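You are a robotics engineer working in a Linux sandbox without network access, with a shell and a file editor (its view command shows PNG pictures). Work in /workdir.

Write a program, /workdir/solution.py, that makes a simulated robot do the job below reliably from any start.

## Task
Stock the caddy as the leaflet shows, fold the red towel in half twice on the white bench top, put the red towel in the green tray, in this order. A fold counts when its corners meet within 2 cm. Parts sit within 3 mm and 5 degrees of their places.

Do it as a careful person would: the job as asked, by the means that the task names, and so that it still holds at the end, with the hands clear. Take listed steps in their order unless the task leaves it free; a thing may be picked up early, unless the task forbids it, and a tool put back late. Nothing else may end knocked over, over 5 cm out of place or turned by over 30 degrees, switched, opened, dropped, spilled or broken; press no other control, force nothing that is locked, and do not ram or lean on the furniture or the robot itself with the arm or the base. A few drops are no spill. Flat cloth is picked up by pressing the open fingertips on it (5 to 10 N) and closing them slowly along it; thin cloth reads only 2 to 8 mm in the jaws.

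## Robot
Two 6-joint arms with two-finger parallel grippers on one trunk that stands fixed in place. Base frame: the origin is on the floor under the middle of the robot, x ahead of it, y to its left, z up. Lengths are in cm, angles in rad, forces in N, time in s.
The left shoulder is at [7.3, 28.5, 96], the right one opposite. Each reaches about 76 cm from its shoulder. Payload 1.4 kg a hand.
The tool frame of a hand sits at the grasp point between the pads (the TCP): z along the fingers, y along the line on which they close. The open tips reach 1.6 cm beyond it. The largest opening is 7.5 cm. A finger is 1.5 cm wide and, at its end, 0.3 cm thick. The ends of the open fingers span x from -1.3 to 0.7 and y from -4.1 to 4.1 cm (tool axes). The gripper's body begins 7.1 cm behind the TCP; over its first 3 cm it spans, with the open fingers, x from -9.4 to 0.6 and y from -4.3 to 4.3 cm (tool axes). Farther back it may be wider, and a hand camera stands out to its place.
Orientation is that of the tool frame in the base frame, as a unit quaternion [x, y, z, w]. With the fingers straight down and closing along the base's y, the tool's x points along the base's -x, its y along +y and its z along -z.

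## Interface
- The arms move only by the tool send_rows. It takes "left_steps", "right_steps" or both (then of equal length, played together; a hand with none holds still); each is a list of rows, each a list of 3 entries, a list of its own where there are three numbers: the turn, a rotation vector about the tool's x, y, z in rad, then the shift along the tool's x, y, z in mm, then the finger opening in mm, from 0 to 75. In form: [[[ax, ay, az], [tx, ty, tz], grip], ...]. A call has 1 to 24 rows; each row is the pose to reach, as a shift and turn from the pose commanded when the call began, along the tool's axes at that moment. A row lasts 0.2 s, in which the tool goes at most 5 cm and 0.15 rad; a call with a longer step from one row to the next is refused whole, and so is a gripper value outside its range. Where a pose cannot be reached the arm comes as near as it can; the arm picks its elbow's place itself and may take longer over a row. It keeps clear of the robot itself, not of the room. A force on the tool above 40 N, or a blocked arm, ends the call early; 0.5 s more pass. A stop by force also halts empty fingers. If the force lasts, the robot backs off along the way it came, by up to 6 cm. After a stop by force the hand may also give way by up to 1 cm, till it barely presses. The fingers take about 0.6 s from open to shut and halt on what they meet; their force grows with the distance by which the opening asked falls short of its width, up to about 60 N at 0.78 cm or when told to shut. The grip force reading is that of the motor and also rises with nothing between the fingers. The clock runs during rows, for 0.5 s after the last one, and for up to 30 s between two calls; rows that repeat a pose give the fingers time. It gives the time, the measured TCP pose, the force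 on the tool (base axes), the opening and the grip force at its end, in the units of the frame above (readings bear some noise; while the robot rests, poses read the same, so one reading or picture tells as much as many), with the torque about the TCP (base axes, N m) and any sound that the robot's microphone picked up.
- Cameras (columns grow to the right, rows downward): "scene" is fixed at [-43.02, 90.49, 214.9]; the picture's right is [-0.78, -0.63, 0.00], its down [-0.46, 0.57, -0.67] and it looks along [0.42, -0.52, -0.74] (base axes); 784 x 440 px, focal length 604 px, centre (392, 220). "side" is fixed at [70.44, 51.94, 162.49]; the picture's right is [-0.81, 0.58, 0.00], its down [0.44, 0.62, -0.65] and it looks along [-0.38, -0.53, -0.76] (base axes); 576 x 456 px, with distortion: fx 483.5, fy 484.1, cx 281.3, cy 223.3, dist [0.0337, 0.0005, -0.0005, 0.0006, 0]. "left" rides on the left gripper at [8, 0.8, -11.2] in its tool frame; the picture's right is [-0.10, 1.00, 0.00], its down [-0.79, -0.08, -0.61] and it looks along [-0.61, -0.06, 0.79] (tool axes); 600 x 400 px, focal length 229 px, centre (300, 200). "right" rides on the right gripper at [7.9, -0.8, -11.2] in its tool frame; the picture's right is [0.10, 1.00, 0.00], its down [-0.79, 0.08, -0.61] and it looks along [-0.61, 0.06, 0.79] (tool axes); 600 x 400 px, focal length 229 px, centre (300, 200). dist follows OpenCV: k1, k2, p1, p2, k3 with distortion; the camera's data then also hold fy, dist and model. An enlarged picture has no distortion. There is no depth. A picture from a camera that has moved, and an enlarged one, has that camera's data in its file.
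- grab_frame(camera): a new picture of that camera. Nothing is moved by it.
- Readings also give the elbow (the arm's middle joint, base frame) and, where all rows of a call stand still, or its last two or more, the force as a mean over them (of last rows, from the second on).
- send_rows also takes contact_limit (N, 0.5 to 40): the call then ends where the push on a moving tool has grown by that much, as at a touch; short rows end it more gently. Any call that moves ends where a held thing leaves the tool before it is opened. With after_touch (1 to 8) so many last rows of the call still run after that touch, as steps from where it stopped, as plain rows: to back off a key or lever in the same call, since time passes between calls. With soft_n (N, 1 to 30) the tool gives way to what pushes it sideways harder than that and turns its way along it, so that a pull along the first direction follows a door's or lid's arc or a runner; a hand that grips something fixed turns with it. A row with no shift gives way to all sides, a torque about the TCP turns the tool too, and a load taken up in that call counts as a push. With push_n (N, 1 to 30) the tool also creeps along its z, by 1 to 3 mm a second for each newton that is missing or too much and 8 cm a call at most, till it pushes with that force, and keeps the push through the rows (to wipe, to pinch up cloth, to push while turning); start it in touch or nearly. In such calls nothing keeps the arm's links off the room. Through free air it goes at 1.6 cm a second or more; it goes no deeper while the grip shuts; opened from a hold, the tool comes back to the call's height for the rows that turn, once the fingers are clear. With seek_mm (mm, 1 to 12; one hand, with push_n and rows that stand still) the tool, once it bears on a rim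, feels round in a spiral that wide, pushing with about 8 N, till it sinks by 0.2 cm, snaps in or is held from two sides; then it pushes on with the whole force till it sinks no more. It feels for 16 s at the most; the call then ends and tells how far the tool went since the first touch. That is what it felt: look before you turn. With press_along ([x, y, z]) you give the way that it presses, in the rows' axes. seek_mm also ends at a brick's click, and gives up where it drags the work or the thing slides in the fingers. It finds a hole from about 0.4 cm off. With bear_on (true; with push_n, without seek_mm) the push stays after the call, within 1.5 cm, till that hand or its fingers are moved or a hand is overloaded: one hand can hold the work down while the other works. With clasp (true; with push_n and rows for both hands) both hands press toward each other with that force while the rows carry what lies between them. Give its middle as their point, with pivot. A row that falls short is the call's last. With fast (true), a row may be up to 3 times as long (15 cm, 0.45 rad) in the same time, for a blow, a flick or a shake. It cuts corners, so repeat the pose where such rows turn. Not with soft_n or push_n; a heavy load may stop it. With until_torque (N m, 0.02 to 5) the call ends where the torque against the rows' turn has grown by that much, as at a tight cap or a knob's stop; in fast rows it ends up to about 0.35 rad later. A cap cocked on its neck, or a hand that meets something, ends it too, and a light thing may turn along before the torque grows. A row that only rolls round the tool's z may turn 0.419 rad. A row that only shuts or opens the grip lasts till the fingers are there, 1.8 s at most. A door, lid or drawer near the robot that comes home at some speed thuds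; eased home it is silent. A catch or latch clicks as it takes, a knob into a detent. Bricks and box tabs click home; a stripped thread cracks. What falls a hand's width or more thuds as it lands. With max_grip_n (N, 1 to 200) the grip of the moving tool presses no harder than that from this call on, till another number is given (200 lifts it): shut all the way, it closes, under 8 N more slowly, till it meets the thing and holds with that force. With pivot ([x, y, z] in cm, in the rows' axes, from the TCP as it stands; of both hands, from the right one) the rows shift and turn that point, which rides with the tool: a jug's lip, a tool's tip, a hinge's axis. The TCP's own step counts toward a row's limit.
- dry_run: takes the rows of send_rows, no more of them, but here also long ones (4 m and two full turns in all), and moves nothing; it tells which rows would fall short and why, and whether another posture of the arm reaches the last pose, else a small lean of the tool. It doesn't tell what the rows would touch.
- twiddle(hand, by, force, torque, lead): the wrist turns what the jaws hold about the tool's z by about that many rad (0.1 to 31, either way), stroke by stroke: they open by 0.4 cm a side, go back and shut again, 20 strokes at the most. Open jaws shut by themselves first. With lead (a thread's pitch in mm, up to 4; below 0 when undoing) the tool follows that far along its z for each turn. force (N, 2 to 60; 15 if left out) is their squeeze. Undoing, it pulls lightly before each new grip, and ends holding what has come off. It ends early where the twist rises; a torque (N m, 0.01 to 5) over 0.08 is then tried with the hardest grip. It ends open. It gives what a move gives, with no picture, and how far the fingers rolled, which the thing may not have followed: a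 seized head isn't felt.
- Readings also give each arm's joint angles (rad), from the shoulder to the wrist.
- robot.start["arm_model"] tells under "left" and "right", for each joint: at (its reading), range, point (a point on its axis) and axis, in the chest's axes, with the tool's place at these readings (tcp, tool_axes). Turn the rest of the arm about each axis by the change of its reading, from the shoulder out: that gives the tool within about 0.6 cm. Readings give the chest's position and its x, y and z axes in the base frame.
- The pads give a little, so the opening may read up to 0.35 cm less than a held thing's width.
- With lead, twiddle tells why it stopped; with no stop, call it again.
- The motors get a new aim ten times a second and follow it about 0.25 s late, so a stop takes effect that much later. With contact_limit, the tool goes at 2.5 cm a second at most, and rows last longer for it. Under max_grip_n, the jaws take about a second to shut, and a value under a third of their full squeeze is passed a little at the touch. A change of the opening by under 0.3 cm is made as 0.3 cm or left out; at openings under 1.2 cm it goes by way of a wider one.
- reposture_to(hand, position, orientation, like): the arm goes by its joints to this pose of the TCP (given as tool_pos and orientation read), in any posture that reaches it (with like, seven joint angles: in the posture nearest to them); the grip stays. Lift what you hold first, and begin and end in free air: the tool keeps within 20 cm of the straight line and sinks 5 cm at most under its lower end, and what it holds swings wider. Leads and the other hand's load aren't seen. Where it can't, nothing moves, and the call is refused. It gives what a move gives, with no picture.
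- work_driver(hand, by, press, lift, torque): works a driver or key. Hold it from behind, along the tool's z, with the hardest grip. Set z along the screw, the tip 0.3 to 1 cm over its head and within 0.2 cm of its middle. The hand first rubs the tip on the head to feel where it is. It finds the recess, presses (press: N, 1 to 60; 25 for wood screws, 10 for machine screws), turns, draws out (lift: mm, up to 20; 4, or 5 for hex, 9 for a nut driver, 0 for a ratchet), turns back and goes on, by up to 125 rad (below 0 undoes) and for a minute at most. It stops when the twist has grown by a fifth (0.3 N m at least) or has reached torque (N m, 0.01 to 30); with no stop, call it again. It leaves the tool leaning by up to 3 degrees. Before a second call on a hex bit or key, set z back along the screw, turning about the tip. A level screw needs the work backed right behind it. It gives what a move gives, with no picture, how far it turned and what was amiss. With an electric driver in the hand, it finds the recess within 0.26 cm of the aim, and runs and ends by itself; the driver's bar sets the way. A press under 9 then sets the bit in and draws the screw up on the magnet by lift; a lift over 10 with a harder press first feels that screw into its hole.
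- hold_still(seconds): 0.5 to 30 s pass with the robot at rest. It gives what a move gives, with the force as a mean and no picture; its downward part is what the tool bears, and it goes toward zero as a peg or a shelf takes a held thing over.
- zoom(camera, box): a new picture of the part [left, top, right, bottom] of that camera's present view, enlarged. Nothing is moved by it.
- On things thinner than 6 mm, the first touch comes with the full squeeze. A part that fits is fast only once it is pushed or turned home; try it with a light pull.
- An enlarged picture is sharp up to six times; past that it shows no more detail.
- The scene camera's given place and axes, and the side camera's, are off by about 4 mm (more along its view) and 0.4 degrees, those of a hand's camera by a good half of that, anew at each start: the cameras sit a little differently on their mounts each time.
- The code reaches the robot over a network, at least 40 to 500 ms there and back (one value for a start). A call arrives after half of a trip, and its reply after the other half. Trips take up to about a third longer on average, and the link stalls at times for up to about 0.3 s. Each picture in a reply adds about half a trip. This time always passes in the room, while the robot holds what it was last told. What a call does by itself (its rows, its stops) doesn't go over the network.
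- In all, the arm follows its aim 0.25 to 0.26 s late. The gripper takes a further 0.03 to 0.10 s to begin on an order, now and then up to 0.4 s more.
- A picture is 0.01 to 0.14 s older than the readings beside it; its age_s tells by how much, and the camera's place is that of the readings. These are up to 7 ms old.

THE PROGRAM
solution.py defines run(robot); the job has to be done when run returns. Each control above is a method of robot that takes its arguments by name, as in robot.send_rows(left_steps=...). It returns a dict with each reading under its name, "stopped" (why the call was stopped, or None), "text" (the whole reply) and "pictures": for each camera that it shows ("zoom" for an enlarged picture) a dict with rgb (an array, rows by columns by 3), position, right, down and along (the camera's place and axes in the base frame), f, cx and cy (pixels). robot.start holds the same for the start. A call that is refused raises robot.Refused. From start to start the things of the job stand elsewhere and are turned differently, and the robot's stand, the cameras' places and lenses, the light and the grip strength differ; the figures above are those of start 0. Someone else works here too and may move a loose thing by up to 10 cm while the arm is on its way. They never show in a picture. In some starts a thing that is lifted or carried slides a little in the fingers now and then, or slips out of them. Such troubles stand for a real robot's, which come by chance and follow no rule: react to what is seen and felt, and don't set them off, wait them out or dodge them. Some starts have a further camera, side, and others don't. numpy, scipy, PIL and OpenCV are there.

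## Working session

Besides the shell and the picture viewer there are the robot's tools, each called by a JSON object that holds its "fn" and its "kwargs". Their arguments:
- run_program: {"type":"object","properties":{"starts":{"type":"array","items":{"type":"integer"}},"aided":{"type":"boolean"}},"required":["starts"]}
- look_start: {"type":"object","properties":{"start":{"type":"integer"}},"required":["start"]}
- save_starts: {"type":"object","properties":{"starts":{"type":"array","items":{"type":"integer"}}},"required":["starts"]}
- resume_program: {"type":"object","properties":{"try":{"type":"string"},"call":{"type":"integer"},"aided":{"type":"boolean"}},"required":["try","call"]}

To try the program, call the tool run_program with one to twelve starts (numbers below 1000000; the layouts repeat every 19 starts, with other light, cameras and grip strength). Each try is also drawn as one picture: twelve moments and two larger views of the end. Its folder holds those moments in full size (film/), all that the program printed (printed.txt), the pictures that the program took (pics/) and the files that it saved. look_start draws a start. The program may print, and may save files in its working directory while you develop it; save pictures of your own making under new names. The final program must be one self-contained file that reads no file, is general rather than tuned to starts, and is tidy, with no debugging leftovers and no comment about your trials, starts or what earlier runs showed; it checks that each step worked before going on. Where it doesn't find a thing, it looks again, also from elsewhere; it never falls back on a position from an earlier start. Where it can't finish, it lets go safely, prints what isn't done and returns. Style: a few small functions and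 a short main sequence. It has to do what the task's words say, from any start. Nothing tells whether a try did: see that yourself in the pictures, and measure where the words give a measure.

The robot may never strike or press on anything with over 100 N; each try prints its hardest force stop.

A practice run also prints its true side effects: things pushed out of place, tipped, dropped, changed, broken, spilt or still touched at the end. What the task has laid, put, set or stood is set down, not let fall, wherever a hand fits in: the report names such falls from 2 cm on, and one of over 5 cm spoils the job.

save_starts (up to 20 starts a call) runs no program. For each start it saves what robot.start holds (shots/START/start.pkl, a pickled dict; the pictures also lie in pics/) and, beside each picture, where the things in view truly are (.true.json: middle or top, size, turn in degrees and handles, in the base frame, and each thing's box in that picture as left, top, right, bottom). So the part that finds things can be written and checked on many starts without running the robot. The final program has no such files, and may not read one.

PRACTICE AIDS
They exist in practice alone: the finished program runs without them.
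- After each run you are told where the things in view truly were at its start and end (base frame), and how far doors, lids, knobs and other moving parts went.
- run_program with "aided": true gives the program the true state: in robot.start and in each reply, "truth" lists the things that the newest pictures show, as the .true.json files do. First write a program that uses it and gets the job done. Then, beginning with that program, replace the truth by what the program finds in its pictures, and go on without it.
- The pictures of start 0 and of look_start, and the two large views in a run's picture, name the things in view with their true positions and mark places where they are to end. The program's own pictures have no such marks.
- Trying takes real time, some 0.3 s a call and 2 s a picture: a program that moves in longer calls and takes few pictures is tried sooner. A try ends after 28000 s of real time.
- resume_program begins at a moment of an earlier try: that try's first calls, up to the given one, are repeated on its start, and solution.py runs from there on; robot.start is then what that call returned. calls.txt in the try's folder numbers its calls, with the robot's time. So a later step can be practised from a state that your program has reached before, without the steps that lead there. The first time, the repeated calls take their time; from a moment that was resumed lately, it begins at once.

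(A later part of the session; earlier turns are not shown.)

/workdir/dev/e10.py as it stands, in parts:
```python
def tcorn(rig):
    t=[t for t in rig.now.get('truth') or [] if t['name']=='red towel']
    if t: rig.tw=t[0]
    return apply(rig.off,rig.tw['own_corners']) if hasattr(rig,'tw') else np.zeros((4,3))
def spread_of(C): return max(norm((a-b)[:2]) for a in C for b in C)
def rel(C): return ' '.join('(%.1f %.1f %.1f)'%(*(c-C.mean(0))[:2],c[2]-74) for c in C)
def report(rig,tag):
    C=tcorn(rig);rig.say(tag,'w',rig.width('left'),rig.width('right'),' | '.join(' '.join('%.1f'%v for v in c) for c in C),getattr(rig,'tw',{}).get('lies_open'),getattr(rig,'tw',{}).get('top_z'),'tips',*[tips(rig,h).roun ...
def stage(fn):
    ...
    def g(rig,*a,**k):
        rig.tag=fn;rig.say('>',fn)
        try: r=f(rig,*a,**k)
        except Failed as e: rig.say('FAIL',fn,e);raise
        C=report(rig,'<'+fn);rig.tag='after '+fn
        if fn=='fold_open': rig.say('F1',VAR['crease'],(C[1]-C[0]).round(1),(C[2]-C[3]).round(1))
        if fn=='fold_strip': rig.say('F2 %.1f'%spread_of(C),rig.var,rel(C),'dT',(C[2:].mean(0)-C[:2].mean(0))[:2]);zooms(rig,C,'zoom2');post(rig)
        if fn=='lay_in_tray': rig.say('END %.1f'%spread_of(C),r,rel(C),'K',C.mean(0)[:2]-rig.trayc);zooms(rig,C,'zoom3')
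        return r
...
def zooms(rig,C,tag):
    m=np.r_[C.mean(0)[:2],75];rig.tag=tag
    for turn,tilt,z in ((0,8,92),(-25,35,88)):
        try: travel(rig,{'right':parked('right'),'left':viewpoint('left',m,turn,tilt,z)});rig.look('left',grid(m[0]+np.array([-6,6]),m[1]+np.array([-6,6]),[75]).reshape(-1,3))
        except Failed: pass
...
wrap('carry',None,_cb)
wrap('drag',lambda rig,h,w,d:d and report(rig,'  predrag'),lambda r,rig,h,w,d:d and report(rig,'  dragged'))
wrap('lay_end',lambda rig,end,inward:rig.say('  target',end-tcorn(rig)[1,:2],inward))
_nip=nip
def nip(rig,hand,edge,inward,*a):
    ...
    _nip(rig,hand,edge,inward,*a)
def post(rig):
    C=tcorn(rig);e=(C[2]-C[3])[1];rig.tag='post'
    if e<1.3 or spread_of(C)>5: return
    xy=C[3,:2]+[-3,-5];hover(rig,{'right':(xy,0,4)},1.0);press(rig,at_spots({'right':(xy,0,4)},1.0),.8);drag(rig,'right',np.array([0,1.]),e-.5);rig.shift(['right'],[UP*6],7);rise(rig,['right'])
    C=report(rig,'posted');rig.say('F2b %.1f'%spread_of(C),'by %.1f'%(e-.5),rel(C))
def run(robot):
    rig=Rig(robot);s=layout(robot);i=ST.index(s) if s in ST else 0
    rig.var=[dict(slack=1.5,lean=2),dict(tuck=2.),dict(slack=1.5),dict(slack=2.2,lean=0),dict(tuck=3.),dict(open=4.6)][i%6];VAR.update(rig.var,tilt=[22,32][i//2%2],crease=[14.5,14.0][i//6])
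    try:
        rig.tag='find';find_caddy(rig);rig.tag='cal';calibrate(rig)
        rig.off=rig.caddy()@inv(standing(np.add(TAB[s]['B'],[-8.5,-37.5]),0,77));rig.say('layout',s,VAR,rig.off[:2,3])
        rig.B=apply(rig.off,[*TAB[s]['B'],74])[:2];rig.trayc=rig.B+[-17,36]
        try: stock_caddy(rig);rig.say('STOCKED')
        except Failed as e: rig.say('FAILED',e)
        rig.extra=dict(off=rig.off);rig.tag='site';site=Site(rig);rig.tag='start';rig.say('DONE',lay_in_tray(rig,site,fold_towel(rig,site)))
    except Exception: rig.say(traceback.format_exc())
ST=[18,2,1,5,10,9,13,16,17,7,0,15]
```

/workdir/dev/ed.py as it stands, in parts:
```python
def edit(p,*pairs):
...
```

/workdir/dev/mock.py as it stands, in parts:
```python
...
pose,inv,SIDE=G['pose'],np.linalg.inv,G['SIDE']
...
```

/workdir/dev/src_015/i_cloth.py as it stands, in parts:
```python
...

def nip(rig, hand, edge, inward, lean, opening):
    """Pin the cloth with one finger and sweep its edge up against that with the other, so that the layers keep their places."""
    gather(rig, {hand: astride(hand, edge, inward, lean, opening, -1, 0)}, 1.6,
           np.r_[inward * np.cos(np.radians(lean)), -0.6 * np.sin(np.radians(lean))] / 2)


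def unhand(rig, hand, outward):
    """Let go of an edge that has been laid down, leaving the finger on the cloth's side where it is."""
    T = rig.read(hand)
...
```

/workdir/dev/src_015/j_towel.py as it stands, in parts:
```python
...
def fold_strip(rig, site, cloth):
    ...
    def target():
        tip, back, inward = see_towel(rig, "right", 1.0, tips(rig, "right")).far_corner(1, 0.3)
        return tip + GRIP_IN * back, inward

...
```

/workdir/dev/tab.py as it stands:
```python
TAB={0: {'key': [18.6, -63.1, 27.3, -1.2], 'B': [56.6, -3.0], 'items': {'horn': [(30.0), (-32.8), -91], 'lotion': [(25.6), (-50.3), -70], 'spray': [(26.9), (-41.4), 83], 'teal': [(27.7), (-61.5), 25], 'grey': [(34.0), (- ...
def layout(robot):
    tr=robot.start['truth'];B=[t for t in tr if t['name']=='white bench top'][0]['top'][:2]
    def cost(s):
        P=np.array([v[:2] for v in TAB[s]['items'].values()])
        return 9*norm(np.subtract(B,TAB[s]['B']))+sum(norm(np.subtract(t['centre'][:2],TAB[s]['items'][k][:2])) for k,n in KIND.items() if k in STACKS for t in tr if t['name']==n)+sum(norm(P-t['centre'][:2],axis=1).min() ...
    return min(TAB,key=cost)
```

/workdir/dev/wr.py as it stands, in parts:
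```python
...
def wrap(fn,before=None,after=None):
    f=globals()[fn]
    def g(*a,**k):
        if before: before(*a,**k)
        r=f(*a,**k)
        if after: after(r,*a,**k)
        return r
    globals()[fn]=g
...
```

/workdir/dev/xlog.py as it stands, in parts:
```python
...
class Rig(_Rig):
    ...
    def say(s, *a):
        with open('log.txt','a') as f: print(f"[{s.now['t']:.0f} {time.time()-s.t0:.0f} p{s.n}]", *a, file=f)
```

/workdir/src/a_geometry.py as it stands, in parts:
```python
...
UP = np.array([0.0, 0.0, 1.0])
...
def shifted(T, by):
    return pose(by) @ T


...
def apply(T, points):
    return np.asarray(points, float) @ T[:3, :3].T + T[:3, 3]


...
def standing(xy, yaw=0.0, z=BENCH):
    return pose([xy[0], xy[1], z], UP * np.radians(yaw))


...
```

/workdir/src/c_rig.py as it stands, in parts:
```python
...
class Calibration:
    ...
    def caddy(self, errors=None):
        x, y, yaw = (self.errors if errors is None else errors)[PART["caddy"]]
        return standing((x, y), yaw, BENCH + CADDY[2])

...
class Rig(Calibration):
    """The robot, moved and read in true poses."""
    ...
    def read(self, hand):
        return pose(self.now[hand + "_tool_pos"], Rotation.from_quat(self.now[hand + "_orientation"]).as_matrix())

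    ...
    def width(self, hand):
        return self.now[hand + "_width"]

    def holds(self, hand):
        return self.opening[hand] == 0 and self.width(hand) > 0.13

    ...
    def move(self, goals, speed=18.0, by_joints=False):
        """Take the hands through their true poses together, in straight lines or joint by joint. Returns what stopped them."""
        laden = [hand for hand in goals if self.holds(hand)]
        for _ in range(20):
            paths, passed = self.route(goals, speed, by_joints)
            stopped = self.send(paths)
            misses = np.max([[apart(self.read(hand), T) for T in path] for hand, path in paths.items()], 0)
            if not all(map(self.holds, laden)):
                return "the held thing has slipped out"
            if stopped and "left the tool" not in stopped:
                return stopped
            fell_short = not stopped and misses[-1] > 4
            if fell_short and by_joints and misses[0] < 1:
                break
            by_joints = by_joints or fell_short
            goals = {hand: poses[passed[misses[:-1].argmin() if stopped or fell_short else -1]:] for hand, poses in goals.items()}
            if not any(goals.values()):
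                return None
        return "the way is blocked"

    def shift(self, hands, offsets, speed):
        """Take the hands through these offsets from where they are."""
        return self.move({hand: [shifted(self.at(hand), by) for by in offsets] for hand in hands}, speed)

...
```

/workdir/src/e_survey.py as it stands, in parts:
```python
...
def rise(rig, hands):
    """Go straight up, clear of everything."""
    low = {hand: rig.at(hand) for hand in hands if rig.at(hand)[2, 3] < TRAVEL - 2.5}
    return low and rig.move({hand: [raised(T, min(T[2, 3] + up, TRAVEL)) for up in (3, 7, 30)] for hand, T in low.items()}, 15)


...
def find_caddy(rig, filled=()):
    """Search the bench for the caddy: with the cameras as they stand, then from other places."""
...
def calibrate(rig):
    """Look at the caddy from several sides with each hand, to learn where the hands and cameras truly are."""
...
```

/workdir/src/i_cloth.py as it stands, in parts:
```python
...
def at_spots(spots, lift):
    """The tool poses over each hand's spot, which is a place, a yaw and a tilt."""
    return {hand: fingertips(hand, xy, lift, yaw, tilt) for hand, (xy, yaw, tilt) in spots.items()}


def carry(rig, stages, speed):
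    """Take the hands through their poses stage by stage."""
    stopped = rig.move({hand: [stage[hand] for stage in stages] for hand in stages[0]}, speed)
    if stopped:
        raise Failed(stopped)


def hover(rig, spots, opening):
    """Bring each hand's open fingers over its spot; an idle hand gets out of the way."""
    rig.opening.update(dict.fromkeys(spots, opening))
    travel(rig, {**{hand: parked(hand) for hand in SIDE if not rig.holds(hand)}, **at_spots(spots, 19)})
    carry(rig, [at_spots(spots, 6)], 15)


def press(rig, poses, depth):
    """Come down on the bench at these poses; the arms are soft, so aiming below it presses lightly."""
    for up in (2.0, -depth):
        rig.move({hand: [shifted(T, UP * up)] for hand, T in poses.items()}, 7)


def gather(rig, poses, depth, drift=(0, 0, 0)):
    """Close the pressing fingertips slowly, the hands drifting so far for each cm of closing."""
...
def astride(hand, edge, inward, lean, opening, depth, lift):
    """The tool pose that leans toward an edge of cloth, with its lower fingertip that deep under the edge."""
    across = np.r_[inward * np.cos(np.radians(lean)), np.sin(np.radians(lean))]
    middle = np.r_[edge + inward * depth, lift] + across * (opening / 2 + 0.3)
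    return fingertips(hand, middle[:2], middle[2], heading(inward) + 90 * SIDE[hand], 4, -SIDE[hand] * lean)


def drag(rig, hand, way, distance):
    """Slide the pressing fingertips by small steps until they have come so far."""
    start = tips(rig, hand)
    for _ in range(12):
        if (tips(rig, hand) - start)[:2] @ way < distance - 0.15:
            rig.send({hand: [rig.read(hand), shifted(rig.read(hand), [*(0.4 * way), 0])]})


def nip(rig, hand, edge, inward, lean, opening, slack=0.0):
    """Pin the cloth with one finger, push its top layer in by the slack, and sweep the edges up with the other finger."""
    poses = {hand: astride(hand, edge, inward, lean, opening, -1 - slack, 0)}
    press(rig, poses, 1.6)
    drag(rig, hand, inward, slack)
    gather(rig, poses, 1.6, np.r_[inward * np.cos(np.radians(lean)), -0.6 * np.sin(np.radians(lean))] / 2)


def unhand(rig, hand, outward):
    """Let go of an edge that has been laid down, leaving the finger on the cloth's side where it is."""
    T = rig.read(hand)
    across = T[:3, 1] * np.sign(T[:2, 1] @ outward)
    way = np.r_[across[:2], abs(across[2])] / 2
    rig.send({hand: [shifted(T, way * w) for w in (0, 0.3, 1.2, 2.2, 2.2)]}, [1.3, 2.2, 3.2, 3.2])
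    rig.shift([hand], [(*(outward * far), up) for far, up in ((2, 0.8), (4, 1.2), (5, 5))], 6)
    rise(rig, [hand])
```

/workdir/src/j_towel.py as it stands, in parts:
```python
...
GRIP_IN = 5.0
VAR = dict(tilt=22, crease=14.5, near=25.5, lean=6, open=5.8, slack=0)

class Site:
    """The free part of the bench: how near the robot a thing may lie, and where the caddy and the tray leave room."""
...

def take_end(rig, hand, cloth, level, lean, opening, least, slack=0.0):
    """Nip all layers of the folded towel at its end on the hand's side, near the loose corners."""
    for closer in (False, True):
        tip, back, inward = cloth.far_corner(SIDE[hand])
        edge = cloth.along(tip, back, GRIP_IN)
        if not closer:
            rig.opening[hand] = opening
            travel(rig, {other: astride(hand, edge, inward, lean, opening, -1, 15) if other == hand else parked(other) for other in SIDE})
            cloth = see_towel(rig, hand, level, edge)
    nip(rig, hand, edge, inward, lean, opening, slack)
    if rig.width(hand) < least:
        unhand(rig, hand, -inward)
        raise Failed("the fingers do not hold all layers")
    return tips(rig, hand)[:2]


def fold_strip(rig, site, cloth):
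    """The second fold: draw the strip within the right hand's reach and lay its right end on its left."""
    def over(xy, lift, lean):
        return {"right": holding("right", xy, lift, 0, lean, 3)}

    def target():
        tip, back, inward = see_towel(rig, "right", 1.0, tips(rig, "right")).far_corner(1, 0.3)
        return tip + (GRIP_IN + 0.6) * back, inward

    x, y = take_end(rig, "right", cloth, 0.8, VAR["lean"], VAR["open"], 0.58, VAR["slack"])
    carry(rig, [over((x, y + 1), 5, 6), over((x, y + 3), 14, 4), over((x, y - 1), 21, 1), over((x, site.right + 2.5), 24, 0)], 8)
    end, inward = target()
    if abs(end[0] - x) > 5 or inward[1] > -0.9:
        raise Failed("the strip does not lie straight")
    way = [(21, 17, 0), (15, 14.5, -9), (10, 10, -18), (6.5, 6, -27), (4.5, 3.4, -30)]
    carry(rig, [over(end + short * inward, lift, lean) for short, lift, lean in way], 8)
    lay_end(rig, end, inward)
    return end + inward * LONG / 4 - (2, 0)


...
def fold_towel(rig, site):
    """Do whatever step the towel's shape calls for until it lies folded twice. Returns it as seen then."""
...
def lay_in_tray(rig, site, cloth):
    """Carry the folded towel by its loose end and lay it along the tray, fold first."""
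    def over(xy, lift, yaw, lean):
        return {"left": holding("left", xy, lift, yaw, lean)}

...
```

View /workdir/v/a.png

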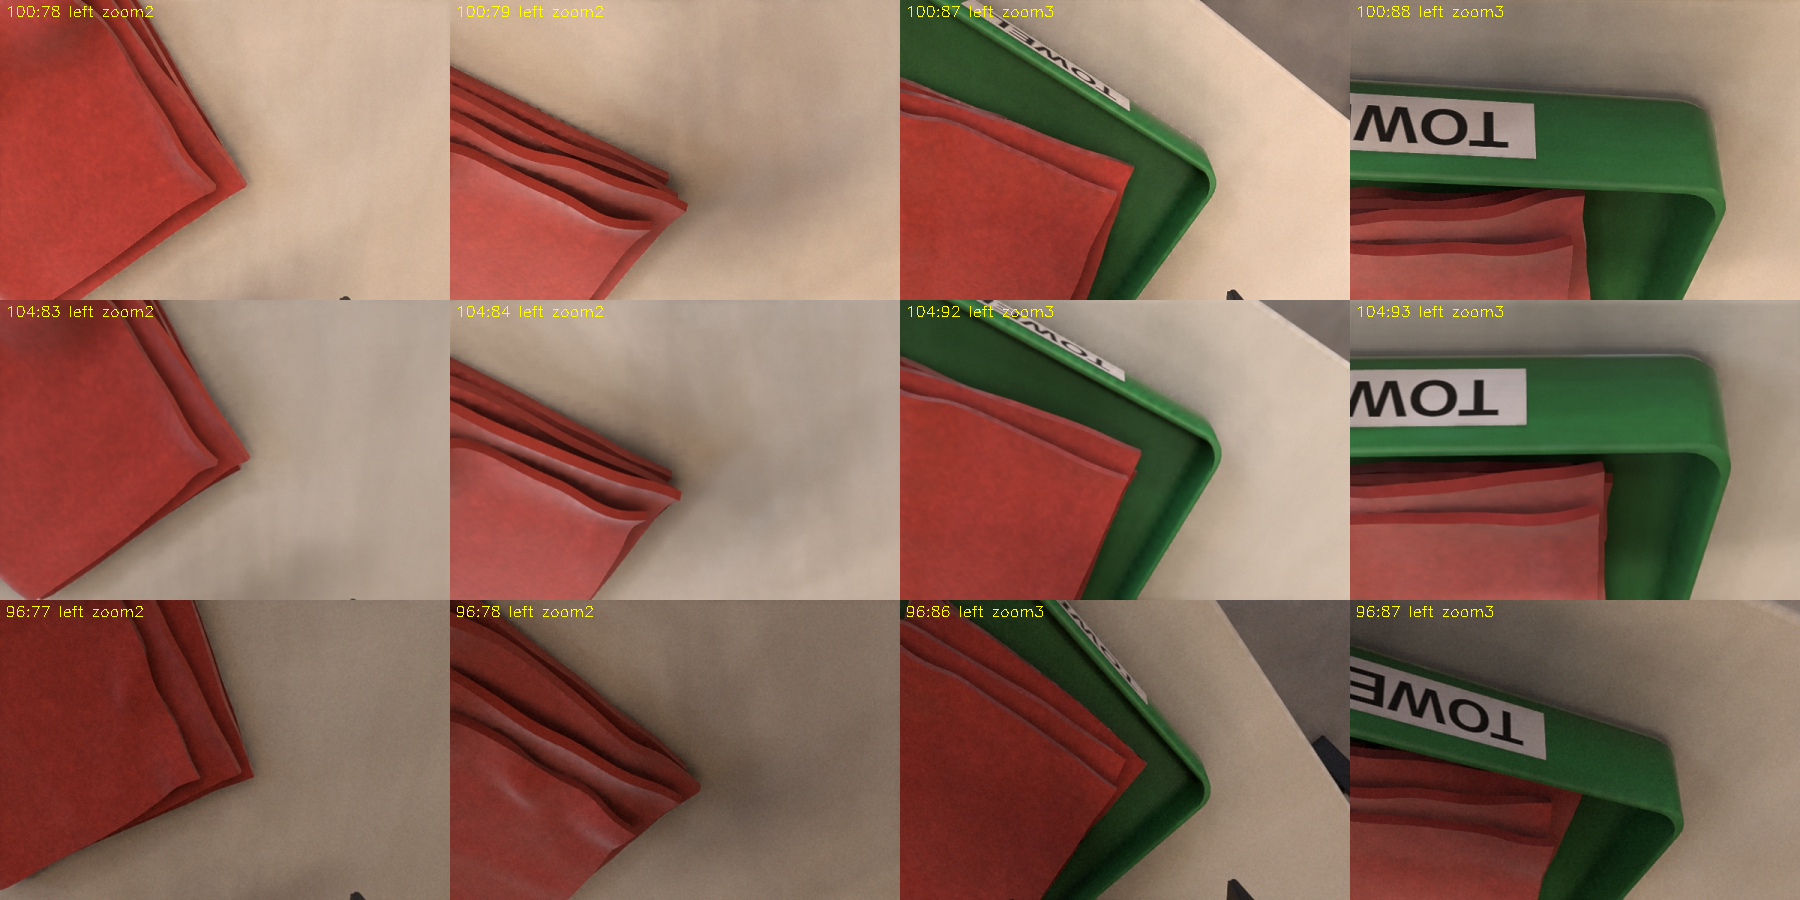

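```bash
cd /workdir/dev; cat ed.py; cp -r ../src src_016; cat > p6.py <<'EOF'
from ed import edit
edit('../src/c_rig.py',
("self.width(hand) > 0.13","self.width(hand) > 0.1"),
("""            if not all(map(self.holds, laden)):
                return "the held thing has slipped out"
            if stopped and "left the tool" not in stopped:
                return stopped
""","""            if stopped and ("left the tool" not in stopped or not all(map(self.holds, laden))):
                return stopped
"""),
("laden = [hand for hand in goals if self.holds(hand)]","laden = [hand for hand in goals if self.opening[hand] == 0]"))
edit('../src/i_cloth.py',
("for hand in SIDE if not rig.holds(hand)}","for hand in SIDE if rig.opening[hand]}"),
("""    for up in (2.0, -depth):
        rig.move({hand: [shifted(T, UP * up)] for hand, T in poses.items()}, 7)""","""    for up, speed in ((2.0, 7), (-depth, 3.5)):
        rig.move({hand: [shifted(T, UP * up)] for hand, T in poses.items()}, speed)"""),
(("def drag(","def unhand("),'''def nip(rig, hand, edge, inward, lean, opening):
    """Pin the cloth with one finger and sweep its edges up with the other."""
    poses = {hand: astride(hand, edge, inward, lean, opening, -1, 0)}
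    press(rig, poses, 1.6)
    gather(rig, poses, 1.6, np.r_[inward * np.cos(np.radians(lean)), -0.6 * np.sin(np.radians(lean))] / 2)


'''))
edit('../src/j_towel.py',
("VAR = dict(tilt=22, crease=14.5, near=25.5, lean=6, open=5.8, slack=0)","VAR = dict(tilt=22, crease=14.6, near=25.5, lean=6, open=4.6, high=36)"),
("least, slack=0.0):","least):"),("opening, slack)\n","opening)\n"),
("(GRIP_IN + 0.6) * back","GRIP_IN * back"),
("""0.58, VAR["slack"])""","0.55)"),
("""    carry(rig, [over((x, y + 1), 5, 6), over((x, y + 3), 14, 4), over((x, y - 1), 21, 1), over((x, site.right + 2.5), 24, 0)], 8)
""","""    high, top = VAR["high"], site.right + 24
    carry(rig, [over((x, y + 1), 5, 6), over((x, y + 3), 14, 4), over((x, (y + top) / 2 + 3), 28, 2), over((x, top), high, 0)], 8)
    carry(rig, [over((x, top - aside), 23 + share * (high - 23), 0) for aside, share in ((3, 0.8), (9, 0.5), (16, 0.2), (21.5, 0))], 8)
"""))
EOF
PYTHONPATH=. python3 p6.py; grep -n "def unhand" ../src/i_cloth.py; sed -n '/^def nip/,$p' ../src/i_cloth.py
python3 - <<'EOF'
s=open('/workdir/dev/e10.py').read()
a=s.index("wrap('drag'");b=s.index("wrap('lay_end'")
s=s[:a]+s[b:]
s=s[:s.index("_nip=nip")]
s+='''def post(rig):
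    C=tcorn(rig);rig.tag='post'
    if spread_of(C)>5: return
    xy=rig.endspot+[0,-3.5];hover(rig,{'right':(xy,90,4)},4.0);press(rig,at_spots({'right':(xy,90,4)},1.6),.8);rig.shift(['right'],[UP*6],7);rise(rig,['right'])
    C=report(rig,'posted');rig.say('F2b %.1f'%spread_of(C),rel(C),'dT',(C[2:].mean(0)-C[:2].mean(0))[:2])
wrap('lay_end',lambda rig,end,inward:setattr(rig,'endspot',end))
def run(robot):
    rig=Rig(robot);s=layout(robot);i=ST.index(s) if s in ST else 0
    rig.var=dict(high=[33,36.5,41][i%3],open=[4.6,3.8][i//3%2]);VAR.update(rig.var)
    try:
        rig.tag='find';find_caddy(rig);rig.tag='cal';calibrate(rig)
        rig.off=rig.caddy()@inv(standing(np.add(TAB[s]['B'],[-8.5,-37.5]),0,77));rig.say('layout',s,VAR,rig.off[:2,3])
        rig.B=apply(rig.off,[*TAB[s]['B'],74])[:2];rig.trayc=rig.B+[-17,36]
        rig.say('STOCKED')
        rig.extra=dict(off=rig.off);rig.tag='site';site=Site(rig);rig.tag='start';rig.say('DONE',lay_in_tray(rig,site,fold_towel(rig,site)))
    except Exception: rig.say(traceback.format_exc())
ST=[18,2,1,5,10,9,13,16,17,7,0,15]
'''
s=s.replace(";zooms(rig,C,'zoom3')","")
open('/workdir/dev/e11.py','w').write(s)
EOF
cd /workdir; dev/build.sh dev/xlog.py dev/tab.py dev/wr.py dev/e11.py; cd dev; timeout 550 python3 mock.py "[18,2]" 2>&1 | tail -20 | cut -c1-200; python3 - <<'EOF'
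exec(open('/workdir/dev/tab.py').read().split('def ')[0])
for s in TAB: print(s,TAB[s]['B'],[k for k in TAB[s]][:6])
EOF
```

```text
def edit(p,*pairs):
    s=open(p).read()
    for a,b in pairs:
        if isinstance(a,tuple):
            i=s.index(a[0]);j=s.index(a[1],i) if a[1] else len(s);s=s[:i]+b+s[j:]
        else:
            assert s.count(a)==1,(p,a,s.count(a));s=s.replace(a,b)
    open(p,'w').write(s)
110:def unhand(rig, hand, outward):
def nip(rig, hand, edge, inward, lean, opening):
    """Pin the cloth with one finger and sweep its edges up with the other."""
    poses = {hand: astride(hand, edge, inward, lean, opening, -1, 0)}
    press(rig, poses, 1.6)
    gather(rig, poses, 1.6, np.r_[inward * np.cos(np.radians(lean)), -0.6 * np.sin(np.radians(lean))] / 2)


def unhand(rig, hand, outward):
    """Let go of an edge that has been laid down, leaving the finger on the cloth's side where it is."""
    T = rig.read(hand)
    across = T[:3, 1] * np.sign(T[:2, 1] @ outward)
    way = np.r_[across[:2], abs(across[2])] / 2
    rig.send({hand: [shifted(T, way * w) for w in (0, 0.3, 1.2, 2.2, 2.2)]}, [1.3, 2.2, 3.2, 3.2])
    rig.shift([hand], [(*(outward * far), up) for far, up in ((2, 0.8), (4, 1.2), (5, 5))], 6)
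    rise(rig, [hand])
1773 solution.py
[164 2 p2] DONE False
[161 1 p2] DONE False
===== 18
===== 2
0 [56.6, -3.0] ['key', 'B', 'items']
1 [56.6, 12.0] ['key', 'B', 'items']
2 [71.6, 12.0] ['key', 'B', 'items']
3 [61.6, 2.0] ['key', 'B', 'items']
4 [61.6, 2.0] ['key', 'B', 'items']
5 [61.6, 7.0] ['key', 'B', 'items']
6 [56.6, 7.0] ['key', 'B', 'items']
7 [56.6, 7.0] ['key', 'B', 'items']
8 [61.6, 2.0] ['key', 'B', 'items']
9 [66.6, 7.0] ['key', 'B', 'items']
10 [61.6, 2.0] ['key', 'B', 'items']
11 [61.6, 2.0] ['key', 'B', 'items']
12 [66.6, 7.0] ['key', 'B', 'items']
13 [56.6, 7.0] ['key', 'B', 'items']
14 [66.6, 7.0] ['key', 'B', 'items']
15 [66.6, -3.0] ['key', 'B', 'items']
16 [56.6, 7.0] ['key', 'B', 'items']
17 [61.6, 2.0] ['key', 'B', 'items']
18 [51.6, 7.0] ['key', 'B', 'items']
```

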